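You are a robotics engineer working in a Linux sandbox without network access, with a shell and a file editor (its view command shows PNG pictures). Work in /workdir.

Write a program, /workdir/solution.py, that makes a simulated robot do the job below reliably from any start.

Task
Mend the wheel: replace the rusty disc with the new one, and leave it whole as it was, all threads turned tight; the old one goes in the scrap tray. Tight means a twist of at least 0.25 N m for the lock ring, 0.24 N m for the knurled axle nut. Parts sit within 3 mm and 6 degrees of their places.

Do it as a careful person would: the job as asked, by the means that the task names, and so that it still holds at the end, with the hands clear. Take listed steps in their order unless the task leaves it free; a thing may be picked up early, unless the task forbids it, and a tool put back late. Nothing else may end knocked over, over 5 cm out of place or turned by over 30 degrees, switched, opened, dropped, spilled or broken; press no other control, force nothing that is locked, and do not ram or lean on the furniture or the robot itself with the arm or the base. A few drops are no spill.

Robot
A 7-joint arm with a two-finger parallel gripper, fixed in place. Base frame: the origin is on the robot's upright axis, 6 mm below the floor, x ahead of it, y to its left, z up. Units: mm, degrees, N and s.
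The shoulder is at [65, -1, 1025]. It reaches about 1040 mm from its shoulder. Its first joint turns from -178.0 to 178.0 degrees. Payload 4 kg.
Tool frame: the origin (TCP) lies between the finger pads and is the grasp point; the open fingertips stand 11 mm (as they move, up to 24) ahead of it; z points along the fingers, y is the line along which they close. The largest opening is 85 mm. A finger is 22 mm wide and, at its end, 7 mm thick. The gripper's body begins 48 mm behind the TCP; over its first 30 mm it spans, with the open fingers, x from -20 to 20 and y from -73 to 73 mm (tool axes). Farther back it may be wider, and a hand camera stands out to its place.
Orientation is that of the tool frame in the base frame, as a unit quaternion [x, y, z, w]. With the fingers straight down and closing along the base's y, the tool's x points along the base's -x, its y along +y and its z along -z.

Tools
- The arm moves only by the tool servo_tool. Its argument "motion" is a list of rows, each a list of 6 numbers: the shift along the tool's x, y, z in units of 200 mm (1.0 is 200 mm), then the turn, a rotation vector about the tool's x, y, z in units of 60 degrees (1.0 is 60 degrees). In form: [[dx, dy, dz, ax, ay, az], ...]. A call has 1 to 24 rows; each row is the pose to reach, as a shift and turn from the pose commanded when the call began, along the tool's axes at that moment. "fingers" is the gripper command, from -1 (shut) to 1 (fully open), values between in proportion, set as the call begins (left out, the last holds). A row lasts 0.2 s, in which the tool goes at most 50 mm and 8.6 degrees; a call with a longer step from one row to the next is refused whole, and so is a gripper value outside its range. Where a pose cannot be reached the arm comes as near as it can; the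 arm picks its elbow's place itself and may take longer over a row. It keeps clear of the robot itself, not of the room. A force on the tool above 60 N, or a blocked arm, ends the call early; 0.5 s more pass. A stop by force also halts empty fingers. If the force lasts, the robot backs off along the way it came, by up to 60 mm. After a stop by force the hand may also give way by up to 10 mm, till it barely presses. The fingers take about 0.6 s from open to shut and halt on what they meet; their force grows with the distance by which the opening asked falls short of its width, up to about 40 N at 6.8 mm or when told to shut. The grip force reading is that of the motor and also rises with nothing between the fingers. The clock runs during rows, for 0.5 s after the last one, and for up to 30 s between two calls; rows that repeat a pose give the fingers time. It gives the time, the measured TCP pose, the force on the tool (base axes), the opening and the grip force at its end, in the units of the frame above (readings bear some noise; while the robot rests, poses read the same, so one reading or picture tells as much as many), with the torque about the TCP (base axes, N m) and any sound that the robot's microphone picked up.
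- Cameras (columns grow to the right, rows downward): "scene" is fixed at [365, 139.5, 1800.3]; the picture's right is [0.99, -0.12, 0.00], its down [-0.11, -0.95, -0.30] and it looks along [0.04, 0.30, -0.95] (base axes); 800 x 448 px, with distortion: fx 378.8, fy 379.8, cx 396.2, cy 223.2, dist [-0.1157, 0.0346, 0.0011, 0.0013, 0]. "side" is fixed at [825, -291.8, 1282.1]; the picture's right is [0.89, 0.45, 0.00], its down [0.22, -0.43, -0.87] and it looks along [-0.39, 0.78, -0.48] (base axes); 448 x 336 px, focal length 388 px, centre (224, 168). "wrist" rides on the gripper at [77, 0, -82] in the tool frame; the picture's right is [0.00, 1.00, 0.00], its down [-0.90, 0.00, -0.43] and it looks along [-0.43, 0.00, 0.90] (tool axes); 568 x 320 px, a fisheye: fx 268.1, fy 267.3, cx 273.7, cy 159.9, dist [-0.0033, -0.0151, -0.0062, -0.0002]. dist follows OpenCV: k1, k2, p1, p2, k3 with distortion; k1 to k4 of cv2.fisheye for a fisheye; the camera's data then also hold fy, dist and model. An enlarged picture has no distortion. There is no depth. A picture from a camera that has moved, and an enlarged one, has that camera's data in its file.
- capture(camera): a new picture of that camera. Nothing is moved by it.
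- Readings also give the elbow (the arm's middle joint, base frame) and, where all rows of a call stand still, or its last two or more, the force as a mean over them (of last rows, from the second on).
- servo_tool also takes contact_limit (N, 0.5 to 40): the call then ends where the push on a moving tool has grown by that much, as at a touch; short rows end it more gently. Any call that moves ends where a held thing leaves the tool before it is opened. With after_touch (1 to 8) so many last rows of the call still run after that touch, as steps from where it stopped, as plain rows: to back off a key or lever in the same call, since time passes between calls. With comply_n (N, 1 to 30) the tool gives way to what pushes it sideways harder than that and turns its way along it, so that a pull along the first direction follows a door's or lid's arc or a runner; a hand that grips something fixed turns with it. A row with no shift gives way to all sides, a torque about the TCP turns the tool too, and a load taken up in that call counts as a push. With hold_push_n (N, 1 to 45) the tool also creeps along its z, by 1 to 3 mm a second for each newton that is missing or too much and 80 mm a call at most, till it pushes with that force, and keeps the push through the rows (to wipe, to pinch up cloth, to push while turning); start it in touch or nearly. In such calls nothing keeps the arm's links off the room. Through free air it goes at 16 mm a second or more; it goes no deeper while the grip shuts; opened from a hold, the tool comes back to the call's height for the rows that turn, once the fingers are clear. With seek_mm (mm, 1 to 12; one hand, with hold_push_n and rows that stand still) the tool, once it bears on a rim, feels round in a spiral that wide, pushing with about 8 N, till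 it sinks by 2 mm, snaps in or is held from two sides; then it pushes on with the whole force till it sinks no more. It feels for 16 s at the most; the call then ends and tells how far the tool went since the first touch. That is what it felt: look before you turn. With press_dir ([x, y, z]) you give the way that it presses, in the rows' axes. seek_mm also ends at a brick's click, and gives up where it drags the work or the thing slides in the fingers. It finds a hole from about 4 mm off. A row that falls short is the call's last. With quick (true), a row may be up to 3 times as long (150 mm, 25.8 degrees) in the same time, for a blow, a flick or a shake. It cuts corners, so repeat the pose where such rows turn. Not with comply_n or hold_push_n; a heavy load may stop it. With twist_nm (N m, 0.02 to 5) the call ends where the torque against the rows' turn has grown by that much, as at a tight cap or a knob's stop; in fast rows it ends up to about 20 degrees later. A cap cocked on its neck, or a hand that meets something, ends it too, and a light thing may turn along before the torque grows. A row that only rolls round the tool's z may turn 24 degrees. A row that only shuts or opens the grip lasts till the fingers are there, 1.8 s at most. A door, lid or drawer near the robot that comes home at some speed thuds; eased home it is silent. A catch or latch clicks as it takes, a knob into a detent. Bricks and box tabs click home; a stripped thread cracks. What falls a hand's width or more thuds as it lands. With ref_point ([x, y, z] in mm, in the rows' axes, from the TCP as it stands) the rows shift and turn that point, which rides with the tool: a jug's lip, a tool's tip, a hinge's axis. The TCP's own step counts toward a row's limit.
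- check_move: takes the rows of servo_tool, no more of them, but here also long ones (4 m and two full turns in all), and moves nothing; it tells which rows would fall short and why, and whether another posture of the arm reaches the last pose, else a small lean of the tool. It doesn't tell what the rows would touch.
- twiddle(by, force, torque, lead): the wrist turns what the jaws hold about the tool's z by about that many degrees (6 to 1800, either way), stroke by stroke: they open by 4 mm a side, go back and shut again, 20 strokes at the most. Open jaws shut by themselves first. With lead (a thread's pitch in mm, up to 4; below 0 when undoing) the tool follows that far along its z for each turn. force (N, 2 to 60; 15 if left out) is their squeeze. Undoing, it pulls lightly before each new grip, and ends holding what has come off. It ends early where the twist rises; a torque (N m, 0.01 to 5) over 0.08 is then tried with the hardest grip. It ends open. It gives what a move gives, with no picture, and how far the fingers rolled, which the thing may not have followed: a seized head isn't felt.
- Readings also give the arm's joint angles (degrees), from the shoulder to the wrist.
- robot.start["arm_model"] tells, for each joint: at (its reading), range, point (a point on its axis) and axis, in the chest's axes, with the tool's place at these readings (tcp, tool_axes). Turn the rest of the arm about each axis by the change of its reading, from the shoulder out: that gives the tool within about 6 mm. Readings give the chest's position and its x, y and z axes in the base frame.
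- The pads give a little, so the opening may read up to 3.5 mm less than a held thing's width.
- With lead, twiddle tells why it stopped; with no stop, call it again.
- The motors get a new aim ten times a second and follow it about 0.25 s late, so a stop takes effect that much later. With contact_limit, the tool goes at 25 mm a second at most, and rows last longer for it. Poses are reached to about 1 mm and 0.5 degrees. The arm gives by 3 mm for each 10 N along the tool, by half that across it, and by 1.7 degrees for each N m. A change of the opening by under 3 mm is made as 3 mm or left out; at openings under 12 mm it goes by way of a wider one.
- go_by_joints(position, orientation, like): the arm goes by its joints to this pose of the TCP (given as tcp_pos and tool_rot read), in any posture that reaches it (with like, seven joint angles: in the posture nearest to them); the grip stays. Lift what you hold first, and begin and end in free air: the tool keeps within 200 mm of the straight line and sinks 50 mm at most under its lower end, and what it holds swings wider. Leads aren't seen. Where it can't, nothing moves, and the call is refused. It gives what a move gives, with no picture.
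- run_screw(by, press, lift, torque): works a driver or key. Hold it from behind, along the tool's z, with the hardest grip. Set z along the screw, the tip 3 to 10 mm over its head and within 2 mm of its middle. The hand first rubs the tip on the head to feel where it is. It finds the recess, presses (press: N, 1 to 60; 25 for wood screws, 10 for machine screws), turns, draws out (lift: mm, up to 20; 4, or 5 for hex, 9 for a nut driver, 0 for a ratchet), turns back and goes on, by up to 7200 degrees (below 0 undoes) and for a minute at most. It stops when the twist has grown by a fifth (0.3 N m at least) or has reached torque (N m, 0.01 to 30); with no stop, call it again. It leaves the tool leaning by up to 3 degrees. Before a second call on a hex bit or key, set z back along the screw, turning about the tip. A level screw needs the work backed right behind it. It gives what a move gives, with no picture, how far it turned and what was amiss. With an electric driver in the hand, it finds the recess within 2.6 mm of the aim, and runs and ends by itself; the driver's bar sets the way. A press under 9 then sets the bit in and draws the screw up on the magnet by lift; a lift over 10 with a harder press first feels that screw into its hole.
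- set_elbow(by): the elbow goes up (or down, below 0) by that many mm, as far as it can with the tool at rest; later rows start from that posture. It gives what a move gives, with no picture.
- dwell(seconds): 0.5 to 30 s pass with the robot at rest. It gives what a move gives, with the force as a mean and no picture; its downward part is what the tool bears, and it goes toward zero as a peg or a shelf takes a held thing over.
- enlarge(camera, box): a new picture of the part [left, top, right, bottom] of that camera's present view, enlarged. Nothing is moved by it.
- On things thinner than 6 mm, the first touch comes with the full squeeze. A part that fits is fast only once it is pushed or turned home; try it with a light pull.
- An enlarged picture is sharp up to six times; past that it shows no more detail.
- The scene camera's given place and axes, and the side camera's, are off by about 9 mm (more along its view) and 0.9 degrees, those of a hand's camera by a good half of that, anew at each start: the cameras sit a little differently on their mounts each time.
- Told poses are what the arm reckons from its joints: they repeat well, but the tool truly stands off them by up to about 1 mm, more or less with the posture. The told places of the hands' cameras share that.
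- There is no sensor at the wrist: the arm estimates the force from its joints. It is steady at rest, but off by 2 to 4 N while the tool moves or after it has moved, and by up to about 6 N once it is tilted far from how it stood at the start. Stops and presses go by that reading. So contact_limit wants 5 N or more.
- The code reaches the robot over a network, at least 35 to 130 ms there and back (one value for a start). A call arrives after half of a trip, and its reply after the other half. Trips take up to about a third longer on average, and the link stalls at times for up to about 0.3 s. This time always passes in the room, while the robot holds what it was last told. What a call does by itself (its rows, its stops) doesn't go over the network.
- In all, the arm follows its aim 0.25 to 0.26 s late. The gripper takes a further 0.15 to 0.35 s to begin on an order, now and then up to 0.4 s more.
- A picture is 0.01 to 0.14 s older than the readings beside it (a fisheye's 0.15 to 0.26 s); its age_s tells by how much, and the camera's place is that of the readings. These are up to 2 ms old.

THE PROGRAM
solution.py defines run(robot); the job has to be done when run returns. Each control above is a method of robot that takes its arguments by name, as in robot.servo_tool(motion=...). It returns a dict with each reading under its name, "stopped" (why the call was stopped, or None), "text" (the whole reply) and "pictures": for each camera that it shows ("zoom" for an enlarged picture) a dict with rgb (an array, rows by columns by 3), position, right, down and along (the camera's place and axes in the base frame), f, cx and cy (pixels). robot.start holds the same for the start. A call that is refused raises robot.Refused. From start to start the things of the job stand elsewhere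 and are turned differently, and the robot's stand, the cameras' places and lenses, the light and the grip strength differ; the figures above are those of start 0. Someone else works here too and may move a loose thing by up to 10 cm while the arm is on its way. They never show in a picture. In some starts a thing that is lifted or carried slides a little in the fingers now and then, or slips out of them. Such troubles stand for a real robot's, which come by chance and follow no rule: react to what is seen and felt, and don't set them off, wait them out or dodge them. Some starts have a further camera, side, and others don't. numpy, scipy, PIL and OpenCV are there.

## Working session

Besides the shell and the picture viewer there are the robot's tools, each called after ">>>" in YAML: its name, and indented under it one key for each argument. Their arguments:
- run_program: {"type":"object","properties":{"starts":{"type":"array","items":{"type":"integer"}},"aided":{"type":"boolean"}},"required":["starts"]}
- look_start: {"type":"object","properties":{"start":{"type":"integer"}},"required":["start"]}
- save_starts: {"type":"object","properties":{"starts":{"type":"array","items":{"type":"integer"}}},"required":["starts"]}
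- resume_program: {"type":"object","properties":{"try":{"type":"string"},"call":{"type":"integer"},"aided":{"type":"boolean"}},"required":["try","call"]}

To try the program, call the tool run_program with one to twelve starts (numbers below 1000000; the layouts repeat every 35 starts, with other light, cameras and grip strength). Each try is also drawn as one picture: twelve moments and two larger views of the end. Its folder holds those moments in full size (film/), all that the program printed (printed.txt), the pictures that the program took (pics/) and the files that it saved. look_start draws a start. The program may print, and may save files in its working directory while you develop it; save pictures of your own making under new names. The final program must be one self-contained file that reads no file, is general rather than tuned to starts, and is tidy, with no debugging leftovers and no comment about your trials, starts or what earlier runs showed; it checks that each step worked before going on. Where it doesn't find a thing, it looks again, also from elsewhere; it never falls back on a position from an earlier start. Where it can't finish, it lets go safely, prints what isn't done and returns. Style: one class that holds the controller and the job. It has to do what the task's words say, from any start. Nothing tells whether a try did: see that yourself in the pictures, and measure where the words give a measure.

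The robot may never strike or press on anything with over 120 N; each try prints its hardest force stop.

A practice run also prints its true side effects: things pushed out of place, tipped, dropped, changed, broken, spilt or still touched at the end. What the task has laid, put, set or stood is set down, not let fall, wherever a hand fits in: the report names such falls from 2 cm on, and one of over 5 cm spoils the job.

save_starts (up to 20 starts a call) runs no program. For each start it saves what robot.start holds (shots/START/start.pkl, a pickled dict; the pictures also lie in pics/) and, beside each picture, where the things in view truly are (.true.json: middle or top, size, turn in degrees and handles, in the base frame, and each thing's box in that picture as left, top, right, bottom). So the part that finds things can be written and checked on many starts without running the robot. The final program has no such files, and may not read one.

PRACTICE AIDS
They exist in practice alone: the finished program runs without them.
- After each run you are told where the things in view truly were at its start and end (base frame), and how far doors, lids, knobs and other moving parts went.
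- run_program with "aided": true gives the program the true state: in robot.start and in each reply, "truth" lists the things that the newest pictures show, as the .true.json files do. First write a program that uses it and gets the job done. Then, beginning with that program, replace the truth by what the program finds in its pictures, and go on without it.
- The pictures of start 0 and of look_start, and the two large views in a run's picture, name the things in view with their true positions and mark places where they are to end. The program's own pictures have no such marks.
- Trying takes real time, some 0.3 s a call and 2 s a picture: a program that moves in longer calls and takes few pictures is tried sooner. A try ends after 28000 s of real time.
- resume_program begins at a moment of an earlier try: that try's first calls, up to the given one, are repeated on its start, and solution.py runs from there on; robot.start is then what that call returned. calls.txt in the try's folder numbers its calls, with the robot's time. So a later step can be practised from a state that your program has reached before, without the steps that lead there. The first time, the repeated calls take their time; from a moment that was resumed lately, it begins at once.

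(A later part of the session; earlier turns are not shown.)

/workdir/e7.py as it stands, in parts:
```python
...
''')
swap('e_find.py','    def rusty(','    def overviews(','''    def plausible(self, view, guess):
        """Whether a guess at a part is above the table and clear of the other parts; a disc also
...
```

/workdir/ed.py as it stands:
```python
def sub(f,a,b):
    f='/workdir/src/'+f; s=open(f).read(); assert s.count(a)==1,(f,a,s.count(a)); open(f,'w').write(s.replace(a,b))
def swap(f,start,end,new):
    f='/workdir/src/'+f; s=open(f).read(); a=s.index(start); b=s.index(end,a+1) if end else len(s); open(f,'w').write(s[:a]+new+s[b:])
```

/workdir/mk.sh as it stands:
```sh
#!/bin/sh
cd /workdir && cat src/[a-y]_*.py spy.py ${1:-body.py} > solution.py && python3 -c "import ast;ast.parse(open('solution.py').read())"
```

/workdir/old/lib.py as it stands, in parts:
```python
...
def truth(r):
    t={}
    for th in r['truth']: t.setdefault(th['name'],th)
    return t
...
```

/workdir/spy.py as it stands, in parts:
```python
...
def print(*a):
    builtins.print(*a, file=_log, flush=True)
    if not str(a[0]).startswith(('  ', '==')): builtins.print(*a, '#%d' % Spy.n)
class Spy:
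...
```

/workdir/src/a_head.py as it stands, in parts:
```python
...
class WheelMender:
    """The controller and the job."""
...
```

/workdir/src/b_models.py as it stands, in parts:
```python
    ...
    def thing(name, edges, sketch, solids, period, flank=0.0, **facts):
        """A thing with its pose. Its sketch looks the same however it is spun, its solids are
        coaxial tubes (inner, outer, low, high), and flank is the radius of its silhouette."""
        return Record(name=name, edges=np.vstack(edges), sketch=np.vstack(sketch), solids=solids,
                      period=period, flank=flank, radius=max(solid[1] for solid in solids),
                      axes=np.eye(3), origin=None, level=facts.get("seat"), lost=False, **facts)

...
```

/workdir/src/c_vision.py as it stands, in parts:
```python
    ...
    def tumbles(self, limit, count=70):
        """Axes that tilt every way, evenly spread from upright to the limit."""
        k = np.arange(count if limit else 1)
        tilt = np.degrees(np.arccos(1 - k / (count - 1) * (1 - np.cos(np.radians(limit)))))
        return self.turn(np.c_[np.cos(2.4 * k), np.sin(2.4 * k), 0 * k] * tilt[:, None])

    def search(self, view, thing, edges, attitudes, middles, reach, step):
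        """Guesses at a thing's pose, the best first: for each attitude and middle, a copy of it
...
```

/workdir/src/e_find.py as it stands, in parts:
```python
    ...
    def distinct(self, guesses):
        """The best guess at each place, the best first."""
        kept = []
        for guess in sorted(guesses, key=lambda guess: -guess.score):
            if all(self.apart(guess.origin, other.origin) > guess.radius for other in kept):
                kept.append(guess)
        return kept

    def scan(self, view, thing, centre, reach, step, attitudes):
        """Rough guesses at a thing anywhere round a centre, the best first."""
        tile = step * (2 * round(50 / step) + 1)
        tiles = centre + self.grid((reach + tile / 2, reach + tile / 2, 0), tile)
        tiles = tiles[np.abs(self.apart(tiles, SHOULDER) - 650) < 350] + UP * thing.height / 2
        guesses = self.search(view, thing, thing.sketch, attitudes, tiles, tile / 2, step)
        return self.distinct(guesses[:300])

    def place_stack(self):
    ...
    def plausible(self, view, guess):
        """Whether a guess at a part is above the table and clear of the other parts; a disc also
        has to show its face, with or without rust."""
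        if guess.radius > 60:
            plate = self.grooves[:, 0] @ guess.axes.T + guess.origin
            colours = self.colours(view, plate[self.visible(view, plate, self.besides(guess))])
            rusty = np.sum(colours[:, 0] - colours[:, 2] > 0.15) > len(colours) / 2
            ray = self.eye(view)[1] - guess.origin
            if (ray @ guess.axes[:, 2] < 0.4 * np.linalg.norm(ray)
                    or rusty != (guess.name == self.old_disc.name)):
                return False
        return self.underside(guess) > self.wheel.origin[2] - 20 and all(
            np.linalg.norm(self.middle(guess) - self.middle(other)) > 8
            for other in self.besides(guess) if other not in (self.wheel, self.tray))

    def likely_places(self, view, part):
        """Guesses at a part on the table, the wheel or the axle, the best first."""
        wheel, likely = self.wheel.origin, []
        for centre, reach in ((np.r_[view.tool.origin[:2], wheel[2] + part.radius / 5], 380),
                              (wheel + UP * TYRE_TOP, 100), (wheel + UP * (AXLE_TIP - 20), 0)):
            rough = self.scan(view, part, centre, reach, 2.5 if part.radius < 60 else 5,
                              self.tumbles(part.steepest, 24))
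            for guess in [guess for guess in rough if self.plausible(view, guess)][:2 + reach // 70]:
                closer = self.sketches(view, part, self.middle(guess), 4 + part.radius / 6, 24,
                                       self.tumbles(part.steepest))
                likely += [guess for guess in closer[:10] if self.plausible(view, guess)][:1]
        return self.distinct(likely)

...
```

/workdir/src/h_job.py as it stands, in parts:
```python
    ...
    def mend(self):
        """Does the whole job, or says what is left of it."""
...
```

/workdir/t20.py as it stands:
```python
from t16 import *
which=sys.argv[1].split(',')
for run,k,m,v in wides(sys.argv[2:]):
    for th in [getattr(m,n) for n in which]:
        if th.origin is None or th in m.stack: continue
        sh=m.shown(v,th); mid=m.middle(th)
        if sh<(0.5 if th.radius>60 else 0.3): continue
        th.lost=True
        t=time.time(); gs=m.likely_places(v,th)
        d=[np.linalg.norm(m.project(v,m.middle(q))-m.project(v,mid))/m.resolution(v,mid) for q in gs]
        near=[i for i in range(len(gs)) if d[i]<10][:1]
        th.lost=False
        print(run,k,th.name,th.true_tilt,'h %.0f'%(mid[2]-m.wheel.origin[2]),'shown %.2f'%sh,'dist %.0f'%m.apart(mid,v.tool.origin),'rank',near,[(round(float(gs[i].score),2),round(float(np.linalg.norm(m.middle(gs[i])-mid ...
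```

```bash
cd /workdir && cat > e8.py <<'E'
from ed import *
sub('e_find.py','''        guesses = self.search(view, thing, thing.sketch, attitudes, tiles, tile / 2, step)
        return self.distinct(guesses[:300])
''','''        guesses = self.search(view, thing, thing.sketch, attitudes, tiles, tile / 2, step)
        return self.distinct(guess for guess in guesses[:300] if self.plausible(view, guess))
''')
sub('e_find.py','''            rough = self.scan(view, part, centre, reach, 2.5 if part.radius < 60 else 5,
                              self.tumbles(part.steepest, 24))
            for guess in [guess for guess in rough if self.plausible(view, guess)][:2 + reach // 70]:
''','''            for guess in self.scan(view, part, centre, reach, 2.5 if part.radius < 60 else 4,
                                   self.tumbles(part.steepest, 30))[:2 + reach // 70]:
''')
sub('e_find.py','''        if guess.radius > 60:
            plate''','''        if guess.name in (self.wheel.name, self.tray.name):
            return True
        if guess.radius > 60:
            plate''')
E
python3 e8.py; export OMP_NUM_THREADS=1 OPENBLAS_NUM_THREADS=1; (python3 t20.py old_disc 019_start4 018_start0 > o1.txt &  python3 t20.py nut,spacer,ring 019_start10 019_start11 > o2.txt; wait; cat o1.txt o2.txt)
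```

```text
019_start4 53 rusty disc 17 h 30 shown 1.00 dist 2 rank [0] [(0.6, 6)] [0.6, 0.33, 0.33, 0.3] 10.6
019_start4 58 rusty disc 17 h 30 shown 1.00 dist 2 rank [0] [(0.46, 7)] [0.46, 0.37, 0.32, 0.3] 9.7
019_start4 63 rusty disc 17 h 30 shown 1.00 dist 2 rank [0] [(0.54, 6)] [0.54, 0.39, 0.33, 0.29] 10.0
019_start4 73 rusty disc 17 h 30 shown 0.98 dist 271 rank [1] [(0.33, 2)] [0.33, 0.33, 0.31, 0.28] 10.2
019_start4 79 rusty disc 17 h 30 shown 0.88 dist 331 rank [] [] [0.34, 0.2, 0.19, 0.18] 9.3
019_start4 84 rusty disc 17 h 30 shown 1.00 dist 70 rank [1] [(0.44, 8)] [0.52, 0.44, 0.29, 0.25] 9.4
019_start4 88 rusty disc 17 h 30 shown 1.00 dist 71 rank [0] [(0.47, 11)] [0.47, 0.33, 0.31, 0.25] 10.4
019_start4 93 rusty disc 17 h 30 shown 0.98 dist 71 rank [0] [(0.58, 6)] [0.58, 0.39, 0.32, 0.2] 9.9
019_start4 109 rusty disc 17 h 30 shown 0.88 dist 325 rank [1] [(0.3, 2)] [0.31, 0.3, 0.18, 0.17] 9.7
019_start4 116 rusty disc 0 h 10 shown 1.00 dist 29 rank [0] [(0.53, 10)] [0.53, 0.32, 0.3, 0.27] 10.4
019_start4 122 rusty disc 0 h 10 shown 1.00 dist 27 rank [0] [(0.53, 10)] [0.53, 0.33, 0.31, 0.26] 10.6
018_start0 55 rusty disc 33 h 42 shown 0.71 dist 19 rank [0] [(0.51, 7)] [0.51, 0.23, 0.22, 0.22] 11.4
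018_start0 59 rusty disc 33 h 42 shown 0.70 dist 19 rank [0] [(0.53, 7)] [0.53, 0.22, 0.21, 0.2] 10.0
018_start0 64 rusty disc 33 h 42 shown 0.71 dist 2 rank [0] [(0.47, 7)] [0.47, 0.21, 0.21, 0.21] 12.2
018_start0 68 rusty disc 33 h 42 shown 0.70 dist 2 rank [0] [(0.47, 7)] [0.47, 0.24, 0.19, 0.17] 11.1
018_start0 72 rusty disc 33 h 42 shown 0.71 dist 2 rank [0] [(0.54, 7)] [0.54, 0.27, 0.23, 0.22] 12.0
018_start0 76 rusty disc 33 h 42 shown 0.58 dist 168 rank [] [] [0.33, 0.28, 0.28, 0.19] 13.2
018_start0 128 rusty disc 33 h 42 shown 0.71 dist 2 rank [0] [(0.48, 7)] [0.48, 0.25, 0.25, 0.21] 11.9
019_start10 55 spacer 0 h 12 shown 0.62 dist 93 rank [0] [(0.86, 18)] [0.86, 0.66, 0.6, 0.56] 19.5
019_start10 55 lock ring 0 h 6 shown 0.47 dist 71 rank [0] [(0.7, 13)] [0.7, 0.69, 0.64, 0.59] 19.7
019_start10 60 spacer 0 h 12 shown 0.70 dist 93 rank [0] [(0.92, 17)] [0.92, 0.6, 0.47, 0.44] 16.8
019_start10 60 lock ring 0 h 6 shown 0.30 dist 70 rank [1] [(0.63, 4)] [0.64, 0.63, 0.49, 0.47] 16.7
019_start10 64 spacer 0 h 12 shown 0.73 dist 90 rank [0] [(0.68, 15)] [0.68, 0.51, 0.51, 0.46] 15.0
019_start10 69 spacer 0 h 12 shown 0.74 dist 157 rank [0] [(0.81, 21)] [0.81, 0.78, 0.73, 0.47] 16.9
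019_start10 69 lock ring 0 h 6 shown 0.78 dist 183 rank [0] [(0.87, 13)] [0.87, 0.5, 0.42, 0.4] 17.3
019_start10 72 axle nut 0 h 6 shown 0.62 dist 62 rank [1] [(0.62, 15)] [0.63, 0.62, 0.47, 0.44] 19.4
019_start10 72 spacer 0 h 12 shown 0.42 dist 381 rank [] [] [0.6, 0.58, 0.53, 0.52] 21.3
019_start10 81 spacer 0 h 12 shown 0.76 dist 121 rank [] [] [0.75, 0.46, 0.45, 0.4] 19.0
019_start10 81 lock ring 0 h 6 shown 0.79 dist 99 rank [0] [(0.85, 14)] [0.85, 0.4, 0.4, 0.38] 18.8
019_start10 107 axle nut 0 h 6 shown 0.79 dist 16 rank [0] [(0.86, 14)] [0.86, 0.61, 0.5, 0.49] 21.9
019_start11 56 spacer 0 h 12 shown 0.74 dist 193 rank [1] [(0.73, 5)] [0.77, 0.73, 0.73, 0.51] 18.9
019_start11 56 lock ring 0 h 6 shown 0.78 dist 181 rank [0] [(0.85, 7)] [0.85, 0.53, 0.44, 0.39] 20.3
019_start11 80 spacer 0 h 12 shown 0.76 dist 43 rank [0] [(0.92, 16)] [0.92, 0.44, 0.43, 0.42] 19.3
```

```bash
cd /workdir && cat > body_drop.py <<'E'

class Dropper:
    """practice only: lets the held part go at a random row of a carry"""
    def __init__(s, spy):
        s.spy = spy; s.start = spy.start; s.Refused = spy.Refused; s.m = None; s.plan = {}
        s.rng = np.random.default_rng(int(abs(np.sum(spy.start['pictures']['scene']['position'])) * 10) + SALT)
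    def __getattr__(s, name): return getattr(s.spy, name)
    def servo_tool(s, **kw):
        m = s.m
        if m and m.held and m.held not in m.stack and set(kw) == {'motion'}:
            key = m.held.name, m.new_disc in m.stack
            if key not in s.plan:
                s.plan[key] = int(s.rng.integers(*((4, 30) if key[1] else (2, 22)))) if s.rng.random() < (P_DISC if m.held.radius > 60 else P_SMALL) else 10 ** 6
            rows = np.array(kw['motion']); k = s.plan[key]; s.plan[key] -= len(rows)
            if k < len(rows):
                s.plan[key] = 10 ** 6
                if k: s.spy.servo_tool(motion=rows[:k].tolist())
                a = rows[k - 1] if k else np.zeros(6); R = Rotation.from_rotvec(a[3:] * 60, degrees=True)
                rest = [np.r_[R.inv().apply(r[:3] - a[:3]), (R.inv() * Rotation.from_rotvec(r[3:] * 60, degrees=True)).as_rotvec(degrees=True) / 60].tolist() for r in rows[k:k + 4]]
                s.spy.servo_tool(motion=rest, fingers=float((m.hold.width + 7) / 42.5 - 1))
                r = dict(s.spy.servo_tool(motion=[[0] * 6], fingers=-1.0))
                print('DROP', key, [(t['centre'], t['tilt']) for t in s.spy.truth.values() if t['name'].endswith(m.held.name)], 'wheel', m.wheel.origin.round())
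                r['stopped'] = 'the held thing left the tool'
                return r
        return s.spy.servo_tool(**kw)

SALT, P_SMALL, P_DISC = 0, 0.7, 0.4
def run(robot):
    import traceback
    spy = Spy(robot); d = Dropper(spy); m = WheelMender(d); d.m = m
    try:
        m.mend()
    except Exception as e:
        print(traceback.format_exc()); print('FAILED', e)
    print('  cpu', _time.process_time(), 'cal', m.camera_error)
    pickle.dump((m.camera_error, [(t.axes, t.origin) for t in m.things]), open('state.pkl', 'wb'))
    pickle.dump(spy.views, open('views.pkl', 'wb'))
    for t in spy.truth.values(): print('  ', t)
E
./mk.sh body_drop.py; df -h /workdir | tail -1; du -sh runs
```

```text
/dev/vda        252G  2.4G   79G   3% /
830M	runs
```

>>> run_program:
  starts: [14,15,16,17,19,20,21,22]
  aided: true

```text
start 14: the program ran to its end; ended at 756 s after 380 calls; force stops 0; side effects: none; picture: runs/020_start14/film.png
truly, at the start (base frame, mm): rear scooter wheel middle [529.0, 388.0, 817.0], turned -48.0 degrees; new disc middle [317.0, 596.0, 752.0], turned 69.0 degrees; axle spacer middle [529.0, 388.0, 851.0], turned -48.0 degrees; lock ring middle [529.0, 388.0, 831.0], turned -48.0 degrees; knurled axle nut middle [529.0, 388.0, 871.0], turned 37.0 degrees; rusty disc middle [529.0, 388.0, 819.0], turned -48.0 degrees; scrap tray top [720.0, 184.0, 750.0], turned -50.0 degrees
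truly, at the end (base frame, mm): rear scooter wheel middle [529.0, 388.0, 817.0], turned -48.0 degrees; new disc middle [317.0, 596.0, 752.0], turned 69.0 degrees; axle spacer middle [527.0, 172.0, 758.0], turned 120.0 degrees; lock ring middle [448.0, 187.0, 752.0], turned 124.0 degrees; knurled axle nut middle [323.0, 459.0, 752.0], turned 47.0 degrees; rusty disc middle [537.0, 380.0, 876.0], turned -52.0 degrees; scrap tray top [720.0, 184.0, 750.0], turned -50.0 degrees; scrap tray middle [720.0, 184.0, 760.0], turned -50.0 degrees
DROP ('axle nut', False) [([406.0, 429.0, 810.0], 0)] wheel [527. 388. 746.] #123
Trying again: the axle nut slipped out of the fingers. #123
DROP ('spacer', False) [([533.0, 213.0, 761.0], 90)] wheel [529. 388. 746.] #169
Trying again: the spacer slipped out of the fingers. #169
DROP ('lock ring', False) [([488.0, 302.0, 805.0], 2)] wheel [528. 388. 746.] #247
Trying again: the lock ring slipped out of the fingers. #247
DROP ('rusty disc', False) [([537.0, 380.0, 876.0], 68)] wheel [529. 388. 746.] #290
Trying again: the rusty disc slipped out of the fingers. #290
Stopped: the rusty disc was not found. Not done: lay the rusty disc in the scrap tray; fit the new disc; screw the lock ring tight; put the spacer back; screw the axle nut tight. #379

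start 15: the program ran to its end; ended at 1159 s after 598 calls; force stops 0; side effects: none; picture: runs/020_start15/film.png
truly, at the start (base frame, mm): rear scooter wheel middle [527.0, 323.0, 818.0], turned -52.0 degrees; new disc middle [280.0, 611.0, 752.0], turned 76.0 degrees; axle spacer middle [527.0, 323.0, 851.0], turned -52.0 degrees; lock ring middle [527.0, 323.0, 832.0], turned -170.0 degrees; knurled axle nut middle [527.0, 323.0, 873.0], turned -98.0 degrees; rusty disc middle [527.0, 323.0, 819.0], turned -52.0 degrees; scrap tray top [679.0, 4.0, 750.0], turned -48.0 degrees
truly, at the end (base frame, mm): rear scooter wheel middle [527.0, 323.0, 818.0], turned -52.0 degrees; new disc middle [528.0, 323.0, 819.0], turned 8.0 degrees; axle spacer middle [444.0, 357.0, 800.0], turned 68.0 degrees; lock ring middle [527.0, 323.0, 831.0], turned 123.0 degrees; knurled axle nut middle [702.0, 199.0, 753.0], turned -15.0 degrees; rusty disc middle [681.0, 5.0, 756.0], turned -86.0 degrees; scrap tray top [679.0, 4.0, 750.0], turned -48.0 degrees; scrap tray middle [679.0, 4.0, 760.0], turned -48.0 degrees; leaflet middle [818.0, 456.0, 879.0], turned -50.0 degrees
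DROP ('axle nut', False) [([601.0, 266.0, 804.0], 143)] wheel [527. 323. 746.] #115
Trying again: the axle nut slipped out of the fingers. #115
Trying again: the fingers met something on their way to the axle nut. #134
Trying again: the axle nut is not where it was. #146
Trying again: the fingers met something on their way to the axle nut. #160
Trying again: the axle nut is not where it was. #172
DROP ('spacer', False) [([354.0, 462.0, 761.0], 90)] wheel [527. 323. 746.] #219
Trying again: the spacer slipped out of the fingers. #219
DROP ('lock ring', False) [([502.0, 400.0, 806.0], 117)] wheel [527. 323. 746.] #303
Trying again: the lock ring slipped out of the fingers. #303
DROP ('new disc', False) [([288.0, 594.0, 752.0], 0)] wheel [527. 323. 746.] #374
Trying again: the new disc slipped out of the fingers. #374
DROP ('lock ring', True) [([492.0, 286.0, 821.0], 0)] wheel [527. 323. 746.] #431
Trying again: the lock ring slipped out of the fingers. #431
DROP ('spacer', True) [([444.0, 357.0, 800.0], 90)] wheel [527. 324. 746.] #522
Trying again: the spacer slipped out of the fingers. #522
Trying again: the fingers met something on their way to the spacer. #555
Trying again: the spacer is not where it was. #562
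Trying again: the spacer is not where it was. #576
Trying again: the place of the spacer is out of reach. #597
Trying again: the place of the spacer is out of reach. #597
Trying again: the place of the spacer is out of reach. #597
Stopped: the place of the spacer is out of reach. Not done: put the spacer back; screw the axle nut tight. #597

start 16: the program ran to its end; ended at 1251 s after 471 calls; force stops 0; side effects: none; picture: runs/020_start16/film.png
truly, at the start (base frame, mm): rear scooter wheel middle [653.0, 197.0, 815.0], turned -80.0 degrees; new disc middle [499.0, 489.0, 750.0], turned 33.0 degrees; axle spacer middle [653.0, 197.0, 849.0], turned -80.0 degrees; lock ring middle [653.0, 197.0, 829.0], turned -80.0 degrees; knurled axle nut middle [653.0, 197.0, 870.0], turned -159.0 degrees; rusty disc middle [653.0, 197.0, 817.0], turned -80.0 degrees; scrap tray top [700.0, -131.0, 748.0], turned -92.0 degrees
truly, at the end (base frame, mm): rear scooter wheel middle [653.0, 197.0, 815.0], turned -80.0 degrees; new disc middle [499.0, 489.0, 750.0], turned 33.0 degrees; axle spacer middle [455.0, 422.0, 759.0], turned 103.0 degrees; lock ring middle [653.0, 197.0, 829.0], turned -80.0 degrees; knurled axle nut middle [607.0, 406.0, 750.0], turned -51.0 degrees; rusty disc middle [653.0, 197.0, 817.0], turned -80.0 degrees; scrap tray top [700.0, -131.0, 748.0], turned -92.0 degrees; leaflet middle [986.0, 223.0, 877.0], turned -68.0 degrees; scrap tray middle [700.0, -131.0, 758.0], turned -92.0 degrees
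Trying again: the wheel was lost from view. #27
DROP ('spacer', False) [([455.0, 422.0, 759.0], 90)] wheel [654. 196. 743.] #163
Trying again: the spacer slipped out of the fingers. #163
Trying again: the spacer is not where it was. #252
Trying again: the spacer is not where it was. #334
Trying again: the spacer is not where it was. #366
Trying again: the spacer is not where it was. #391
Trying again: the spacer is not where it was. #401
Trying again: the spacer is not where it was. #446
Stopped: the spacer is not where it was. Not done: take off the spacer; take off the lock ring; lay the rusty disc in the scrap tray; fit the new disc; screw the lock ring tight; put the spacer back; screw the axle nut tight. #470

start 17: the program ran to its end; ended at 1189 s after 419 calls; force stops 0; side effects: none; picture: runs/020_start17/film.png
truly, at the start (base frame, mm): rear scooter wheel middle [562.0, 244.0, 820.0], turned -59.0 degrees; new disc middle [363.0, 502.0, 755.0], turned -161.0 degrees; axle spacer middle [562.0, 244.0, 854.0], turned -59.0 degrees; lock ring middle [562.0, 244.0, 834.0], turned -59.0 degrees; knurled axle nut middle [562.0, 244.0, 872.0], turned -59.0 degrees; rusty disc middle [562.0, 244.0, 822.0], turned -59.0 degrees; scrap tray top [722.0, -36.0, 753.0], turned -80.0 degrees
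truly, at the end (base frame, mm): rear scooter wheel middle [562.0, 244.0, 820.0], turned -59.0 degrees; new disc middle [363.0, 502.0, 755.0], turned -161.0 degrees; axle spacer middle [562.0, 244.0, 854.0], turned -59.0 degrees; lock ring middle [562.0, 244.0, 834.0], turned -59.0 degrees; knurled axle nut middle [584.0, 328.0, 803.0], turned 63.0 degrees; rusty disc middle [562.0, 244.0, 822.0], turned -59.0 degrees; scrap tray top [722.0, -36.0, 753.0], turned -80.0 degrees; leaflet middle [877.0, 354.0, 881.0], turned -65.0 degrees; scrap tray middle [722.0, -36.0, 763.0], turned -80.0 degrees
DROP ('axle nut', False) [([584.0, 328.0, 803.0], 141)] wheel [561. 244. 749.] #131
Trying again: the axle nut slipped out of the fingers. #131
Trying again: the axle nut is not where it was. #150
Trying again: the axle nut is not where it was. #207
Trying again: the axle nut is not where it was. #214
Trying again: the axle nut is not where it was. #259
Trying again: the axle nut is not where it was. #316
Trying again: the axle nut is not where it was. #373
Stopped: the axle nut is not where it was. Not done: take off the axle nut; take off the spacer; take off the lock ring; lay the rusty disc in the scrap tray; fit the new disc; screw the lock ring tight; put the spacer back; screw the axle nut tight. #418

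start 19: the program ran to its end; ended at 825 s after 414 calls; force stops 0; side effects: none; picture: runs/020_start19/film.png
truly, at the start (base frame, mm): rear scooter wheel middle [518.0, 347.0, 806.0], turned -38.0 degrees; new disc middle [291.0, 601.0, 741.0], turned 21.0 degrees; axle spacer middle [518.0, 347.0, 840.0], turned -38.0 degrees; lock ring middle [518.0, 347.0, 820.0], turned -38.0 degrees; knurled axle nut middle [518.0, 347.0, 859.0], turned -92.0 degrees; rusty disc middle [518.0, 347.0, 808.0], turned -38.0 degrees; scrap tray top [660.0, 29.0, 739.0], turned -50.0 degrees
truly, at the end (base frame, mm): rear scooter wheel middle [518.0, 347.0, 806.0], turned -38.0 degrees; new disc middle [518.0, 347.0, 808.0], turned -38.0 degrees; axle spacer middle [343.0, 472.0, 747.0], turned 44.0 degrees; lock ring middle [553.0, 304.0, 810.0], turned -56.0 degrees; knurled axle nut middle [437.0, 547.0, 741.0], turned 36.0 degrees; rusty disc middle [660.0, 29.0, 745.0], turned -142.0 degrees; scrap tray top [660.0, 29.0, 739.0], turned -50.0 degrees; scrap tray middle [660.0, 29.0, 749.0], turned -50.0 degrees; leaflet middle [862.0, 538.0, 867.0], turned -48.0 degrees
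DROP ('axle nut', False) [([479.0, 444.0, 795.0], 15)] wheel [518. 347. 735.] #120
Trying again: the axle nut slipped out of the fingers. #120
DROP ('lock ring', False) [([566.0, 312.0, 810.0], 180)] wheel [518. 347. 735.] #220
Trying again: the lock ring slipped out of the fingers. #220
DROP ('rusty disc', False) [([518.0, 347.0, 808.0], 0)] wheel [518. 348. 735.] #265
Trying again: the rusty disc slipped out of the fingers. #265
DROP ('lock ring', True) [([553.0, 304.0, 810.0], 180)] wheel [518. 347. 735.] #347
Trying again: the lock ring slipped out of the fingers. #347
Trying again: the lock ring is not where it was. #364
Trying again: the lock ring is not where it was. #378
Trying again: the lock ring is not where it was. #385
Trying again: the lock ring is not where it was. #392
Trying again: the lock ring is not where it was. #399
Trying again: the lock ring is not where it was. #406
Stopped: the lock ring is not where it was. Not done: screw the lock ring tight; put the spacer back; screw the axle nut tight. #413

start 20: the program ran to its end; ended at 428 s after 219 calls; force stops 0; side effects: none; picture: runs/020_start20/film.png
truly, at the start (base frame, mm): rear scooter wheel middle [415.0, 472.0, 817.0], turned -46.0 degrees; new disc middle [231.0, 727.0, 752.0], turned 141.0 degrees; axle spacer middle [415.0, 472.0, 851.0], turned -46.0 degrees; lock ring middle [415.0, 472.0, 831.0], turned 30.0 degrees; knurled axle nut middle [415.0, 472.0, 869.0], turned -46.0 degrees; rusty disc middle [415.0, 472.0, 819.0], turned -49.0 degrees; scrap tray top [677.0, 246.0, 750.0], turned -55.0 degrees
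truly, at the end (base frame, mm): rear scooter wheel middle [415.0, 472.0, 817.0], turned -46.0 degrees; new disc middle [231.0, 727.0, 752.0], turned 141.0 degrees; axle spacer middle [415.0, 472.0, 851.0], turned -46.0 degrees; lock ring middle [415.0, 472.0, 831.0], turned 30.0 degrees; knurled axle nut middle [234.0, 565.0, 752.0], turned 89.0 degrees; rusty disc middle [415.0, 472.0, 819.0], turned -48.0 degrees; scrap tray top [677.0, 246.0, 750.0], turned -55.0 degrees
DROP ('axle nut', False) [([238.0, 569.0, 752.0], 180)] wheel [416. 472. 745.] #129
Trying again: the axle nut slipped out of the fingers. #129
Trying again: the axle nut is not where it was. #138
Trying again: the axle nut slipped out of the fingers. #155
Trying again: the axle nut is not where it was. #166
Trying again: the axle nut is not where it was. #178
Trying again: the axle nut is not where it was. #193
Trying again: the axle nut is not where it was. #208
Stopped: the axle nut is not where it was. Not done: take off the axle nut; take off the spacer; take off the lock ring; lay the rusty disc in the scrap tray; fit the new disc; screw the lock ring tight; put the spacer back; screw the axle nut tight. #218

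start 21: the program ran to its end; ended at 615 s after 258 calls; force stops 0; side effects: none; picture: runs/020_start21/film.png
truly, at the start (base frame, mm): rear scooter wheel middle [485.0, 527.0, 820.0], turned -49.0 degrees; new disc middle [177.0, 634.0, 755.0], turned -86.0 degrees; axle spacer middle [485.0, 527.0, 854.0], turned -49.0 degrees; lock ring middle [485.0, 527.0, 834.0], turned -49.0 degrees; knurled axle nut middle [485.0, 527.0, 875.0], turned 93.0 degrees; rusty disc middle [485.0, 527.0, 822.0], turned -49.0 degrees; scrap tray top [637.0, 252.0, 753.0], turned -60.0 degrees; scrap tray middle [637.0, 252.0, 763.0], turned -60.0 degrees
truly, at the end (base frame, mm): rear scooter wheel middle [485.0, 527.0, 820.0], turned -49.0 degrees; new disc middle [177.0, 634.0, 755.0], turned -86.0 degrees; axle spacer middle [485.0, 527.0, 854.0], turned -49.0 degrees; lock ring middle [485.0, 527.0, 834.0], turned -49.0 degrees; knurled axle nut middle [392.0, 542.0, 803.0], turned -23.0 degrees; rusty disc middle [485.0, 527.0, 822.0], turned -49.0 degrees; scrap tray top [637.0, 252.0, 753.0], turned -60.0 degrees; leaflet middle [745.0, 718.0, 882.0], turned -38.0 degrees; scrap tray middle [637.0, 252.0, 763.0], turned -60.0 degrees
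DROP ('axle nut', False) [([392.0, 542.0, 803.0], 142)] wheel [485. 527. 749.] #123
Trying again: the axle nut slipped out of the fingers. #123
Trying again: the fingers met something on their way to the axle nut. #148
Trying again: the axle nut is not where it was. #156
Trying again: the axle nut is not where it was. #170
Trying again: the axle nut is not where it was. #189
Trying again: the axle nut is not where it was. #211
Trying again: the axle nut is not where it was. #237
Stopped: the axle nut is not where it was. Not done: take off the axle nut; take off the spacer; take off the lock ring; lay the rusty disc in the scrap tray; fit the new disc; screw the lock ring tight; put the spacer back; screw the axle nut tight. #256

start 22: the program ran to its end; ended at 1062 s after 608 calls; force stops 0; side effects: none; picture: runs/020_start22/film.png
truly, at the start (base frame, mm): rear scooter wheel middle [383.0, 434.0, 813.0], turned -50.0 degrees; new disc middle [180.0, 763.0, 747.0], turned 43.0 degrees; axle spacer middle [383.0, 434.0, 846.0], turned -50.0 degrees; lock ring middle [383.0, 434.0, 826.0], turned -50.0 degrees; knurled axle nut middle [383.0, 434.0, 865.0], turned 117.0 degrees; rusty disc middle [383.0, 434.0, 814.0], turned -50.0 degrees; scrap tray top [621.0, 257.0, 745.0], turned -43.0 degrees
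truly, at the end (base frame, mm): rear scooter wheel middle [383.0, 434.0, 813.0], turned -50.0 degrees; new disc middle [384.0, 434.0, 814.0], turned -49.0 degrees; axle spacer middle [383.0, 434.0, 846.0], turned -43.0 degrees; lock ring middle [383.0, 434.0, 826.0], turned -18.0 degrees; knurled axle nut middle [383.0, 434.0, 865.0], turned 148.0 degrees; rusty disc middle [623.0, 257.0, 751.0], turned -79.0 degrees; scrap tray top [621.0, 257.0, 745.0], turned -43.0 degrees; leaflet middle [594.0, 672.0, 874.0], turned -47.0 degrees; scrap tray middle [621.0, 257.0, 755.0], turned -43.0 degrees
DROP ('axle nut', False) [([312.0, 484.0, 801.0], 0)] wheel [384. 434. 741.] #131
Trying again: the axle nut slipped out of the fingers. #131
DROP ('rusty disc', False) [([485.0, 356.0, 805.0], 0)] wheel [384. 434. 741.] #254
Trying again: the rusty disc slipped out of the fingers. #254
DROP ('lock ring', True) [([193.0, 599.0, 747.0], 0)] wheel [384. 434. 741.] #355
Trying again: the lock ring slipped out of the fingers. #355
DROP ('axle nut', True) [([367.0, 397.0, 817.0], 180)] wheel [384. 434. 741.] #478
Trying again: the axle nut slipped out of the fingers. #478
Trying again: the axle nut slipped out of the fingers. #508
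The wheel is mended. #605
```

```bash
cd /workdir && ls && wc -l src/* && cat src/a_head.py src/b_models.py
```

```text
body.py
body_drop.py
cal0.npy
ds.py
ds18.pkl
e1.py
e2.py
e3.py
e4.py
e5.py
e6.py
e7.py
e8.py
ed.py
lay.py
lg.sh
mk.sh
mont.py
o1.txt
o2.txt
off.py
old
ov.py
ov.txt
pics
pv.py
runs
shots
solution.py
spy.py
src
src_v18
start0
t1.py
t10.py
t11.py
t12.py
t13.py
t14.py
t15.py
t16.py
t17.py
t18.py
t19.py
t2.py
t20.py
t3.py
   54 src/a_head.py
  114 src/b_models.py
  262 src/c_vision.py
  188 src/d_motion.py
  236 src/e_find.py
  174 src/f_handle.py
  136 src/g_axle.py
   88 src/h_job.py
 1252 total
"""Replaces the rusty brake disc of a scooter wheel that lies on a table.

Lengths are in mm, angles in degrees. Things are found by fitting models of their edges to
pictures; the hand's camera is calibrated on the wheel before anything is gripped.
"""
from contextlib import suppress
from copy import copy
from itertools import product
from types import SimpleNamespace as Record

import cv2
import numpy as np
from scipy.spatial.transform import Rotation

UP = np.array([0.0, 0.0, 1.0])

# The wheel: its radius, and levels above the table on which it lies.
TYRE_RADIUS, TYRE_TOP = 160.0, 66.0
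DISC_SEAT, RING_SEAT, SPACER_SEAT, NUT_SEAT, AXLE_TIP = 67.0, 79.0, 93.0, 117.0, 143.0

# The arm: its first joint, its links, and how far the hand turns either way from straight.
SHOULDER = np.array([60.0, 0.0, 1025.0])
UPPER_ARM, FOREARM, HAND = 421.0, 314.0, 310.0
SWING = 165.0
LEANS = (-30, 60)  # how far the hand can lean close above the table
PALM = 46.5  # how far the axle may reach in behind the TCP

USUAL_TABLE_HEIGHT = 740.0  # where the search begins; the true height is measured
FOUND, SURE = 0.6, 0.8  # shares of a model's edges that a picture has to show
TOUCH = 8.0  # N
PAD_GIVE = 0.6  # how far the fingertips yield at such a touch
ATTEMPTS = 8  # at each step of the job
TIGHT = 0.35  # N m, with a margin for the noise of the reading


class WheelMender:
    """The controller and the job."""

    class Mishap(Exception):
        """A step went wrong in a way that a new attempt may put right."""

    def __init__(self, robot):
        self.robot = robot
        self.make_things()
        self.stack = [self.old_disc, self.ring, self.spacer, self.nut]
        self.held = self.hold = self.table = None
        self.camera_error = np.zeros(6)
        self.failed_grips = []
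        self.note(robot.dwell(seconds=0.5))
        self.adopt_pose()
        self.lens = self.look()
        self.mount = Record(axes=self.tool.axes.T @ self.lens.axes,
                            origin=(self.lens.origin - self.tool.origin) @ self.tool.axes)

    # ---------------------------------------------------------------- models of the things

    @staticmethod
    def circle(radius, z, count, centre=(0.0, 0.0), flutes=0):
        """A level circle as short segments, shaped (count, 2, 3); wavy if it has flutes."""
        angle = np.linspace(0, 2 * np.pi, count, endpoint=False)[:, None] + [0, 0.01]
        radius = radius * (0.975 + 0.025 * np.cos(flutes * angle))
        return np.stack([centre[0] + radius * np.cos(angle), centre[1] + radius * np.sin(angle),
                         np.full(angle.shape, z)], axis=-1)

    @staticmethod
    def polygon(sides, across, z, count):
        """The middle stretches of the sides of a level regular polygon, as short segments."""
        normal = np.exp(2j * np.pi * np.arange(sides) / sides)[:, None, None]
        along = np.linspace(-0.8, 0.8, count)[:, None] + [0, 0.01]
        points = (normal * across / 2 * (1 + 1j * along * np.tan(np.pi / sides))).reshape(-1, 2)
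        return np.stack([points.real, points.imag, np.full(points.shape, z)], axis=-1)

    @staticmethod
    def thing(name, edges, sketch, solids, period, flank=0.0, **facts):
        """A thing with its pose. Its sketch looks the same however it is spun, its solids are
        coaxial tubes (inner, outer, low, high), and flank is the radius of its silhouette."""
        return Record(name=name, edges=np.vstack(edges), sketch=np.vstack(sketch), solids=solids,
                      period=period, flank=flank, radius=max(solid[1] for solid in solids),
                      axes=np.eye(3), origin=None, level=facts.get("seat"), lost=False, **facts)

    def make_collar(self, name, radius, bore, height, flutes, **facts):
        """A fluted nut or ring, or a plain spacer."""
        count = 6 * flutes or 72
        edges, sketch = [], []
        for face, inward in ((0.0, 1), (height, -1)):
            sketch += [self.circle(0.98 * radius, face, 48), self.circle(bore, face, 24)]
            edges += [self.circle(radius - 0.48, face, count, flutes=flutes),
                      self.circle(radius, face + 0.55 * inward, count, flutes=flutes)]
            if flutes:
                edges += [self.circle(bore, face or 0.95, count, flutes=flutes)]
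            else:
                edges += [self.circle(bore + 1.24, face, 48),
                          self.circle(bore, face + 1.24 * inward, 48)]
        solid = (bore + 0.2, radius * (0.955 if flutes else 0.995), 0.2, height - 0.2)
        return self.thing(name, edges, sketch, [solid], 360 / flutes if flutes else 0,
                          0.995 * radius, width=2 * radius, height=height, grip_from=0.0,
                          steepest=90, **facts)

    def make_disc(self, name, *wear):
        """A brake disc: a drilled plate under a boss with a hexagonal bore."""
        rounds = [self.circle(70, 2, 90), self.circle(25, 12, 60)]
        edges = [*rounds, self.polygon(6, 31, 12, 6)]
        for k in range(24):
            way = np.array([np.cos(k * np.pi / 12), np.sin(k * np.pi / 12)])
            edges.append(self.circle(1.9, 2, 5, way * (63.6 if k % 2 else 56.05)))
            if k % 4 == 0:
                edges.append(self.circle(8, 2, 20, way * 39))
        sketch = [*rounds, *wear, self.circle(25, 2, 60), self.circle(16.3, 12, 20)]
        return self.thing(name, edges, sketch, [(16.5, 70, 0, 2), (16.5, 25, 0, 12)], 60,
                          width=50.0, height=12.0, grip_from=2.0, steepest=50,
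                          seat=DISC_SEAT, pitch=0, thread=0)

    def make_things(self):
        self.nut = self.make_collar("axle nut", 16.0, 5.3, 13.0, 14,
                                    seat=NUT_SEAT, pitch=1.5, thread=8.5)
        self.spacer = self.make_collar("spacer", 15.0, 5.41, 24.0, 0,
                                       seat=SPACER_SEAT, pitch=0, thread=0)
        self.ring = self.make_collar("lock ring", 21.0, 12.35, 12.0, 18,
                                     seat=RING_SEAT, pitch=1.0, thread=3.0)
        self.grooves = np.vstack([self.circle(radius, 2, 30) for radius in (51, 59.8, 67.5)])
        self.old_disc = self.make_disc("rusty disc", self.grooves)
        self.new_disc = self.make_disc("new disc")
        brim = [self.polygon(4, 184.5, 28, 30)]
        self.tray = self.thing("scrap tray", brim, brim, [(95, 125, 0, 27)], 90, height=28.0)
        rounds = [self.circle(30.7, 66.2, 72), self.circle(11.8, 91.6, 48),
                  self.circle(10.4, SPACER_SEAT, 48)]
        self.hub = Record(level=0.0, sketch=np.vstack(rounds), edges=np.vstack([
            *rounds, self.polygon(6, 30, DISC_SEAT, 8), self.polygon(6, 30, 76.6, 8),
            self.polygon(6, 27, 78.3, 8)]))
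        self.wheel = self.thing(
            "wheel", [self.circle(4.0, AXLE_TIP, 48)],
            [self.circle(92.5, 60, 60), self.circle(100, 60, 60), self.circle(156, 35, 60)],
            [(101, 150, 10, 58), (0, 75, 0, 57), (0, 30, 0, 66), (0, 14, 0, 77),
             (0, 11.8, 0, 92), (0, 5, 0, AXLE_TIP - 1)], 60, height=AXLE_TIP)
        self.things = [self.wheel, self.tray, self.old_disc, self.new_disc,
                       self.ring, self.spacer, self.nut]

    def assembly(self):
        """A model of the wheel with all that is on it; its disc or its bare hub shows its spin."""
        whole, centre = copy(self.wheel), self.stack[0] if self.stack else self.hub
        whole.edges = np.vstack([whole.edges, centre.edges + UP * centre.level])
        whole.sketch = np.vstack([whole.sketch[:120], centre.sketch + UP * centre.level])
        whole.solids = whole.solids + [(inner, outer, low + part.level, high + part.level)
                                       for part in self.stack
                                       for inner, outer, low, high in part.solids]
        return whole

    def besides(self, thing=None):
        """The other things whose places are known; what is on the axle goes with the wheel."""
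        own = [thing.name] if thing else []
        if own == [self.wheel.name]:
            own += [part.name for part in self.stack]
        return [other for other in self.things
                if other.name not in own and other.origin is not None and not other.lost]

    @staticmethod
    def middle(part):
        return part.origin + part.axes[:, 2] * part.height / 2

    def underside(self, part):
        """The height of a part's lowest point."""
        tilt = np.radians(self.tilt(part))
        return part.origin[2] + min(0, part.height * np.cos(tilt)) - part.radius * np.sin(tilt)

    @staticmethod
    def tilt(part):
        return np.degrees(np.arccos(np.clip(part.axes[2, 2], -1, 1)))
```

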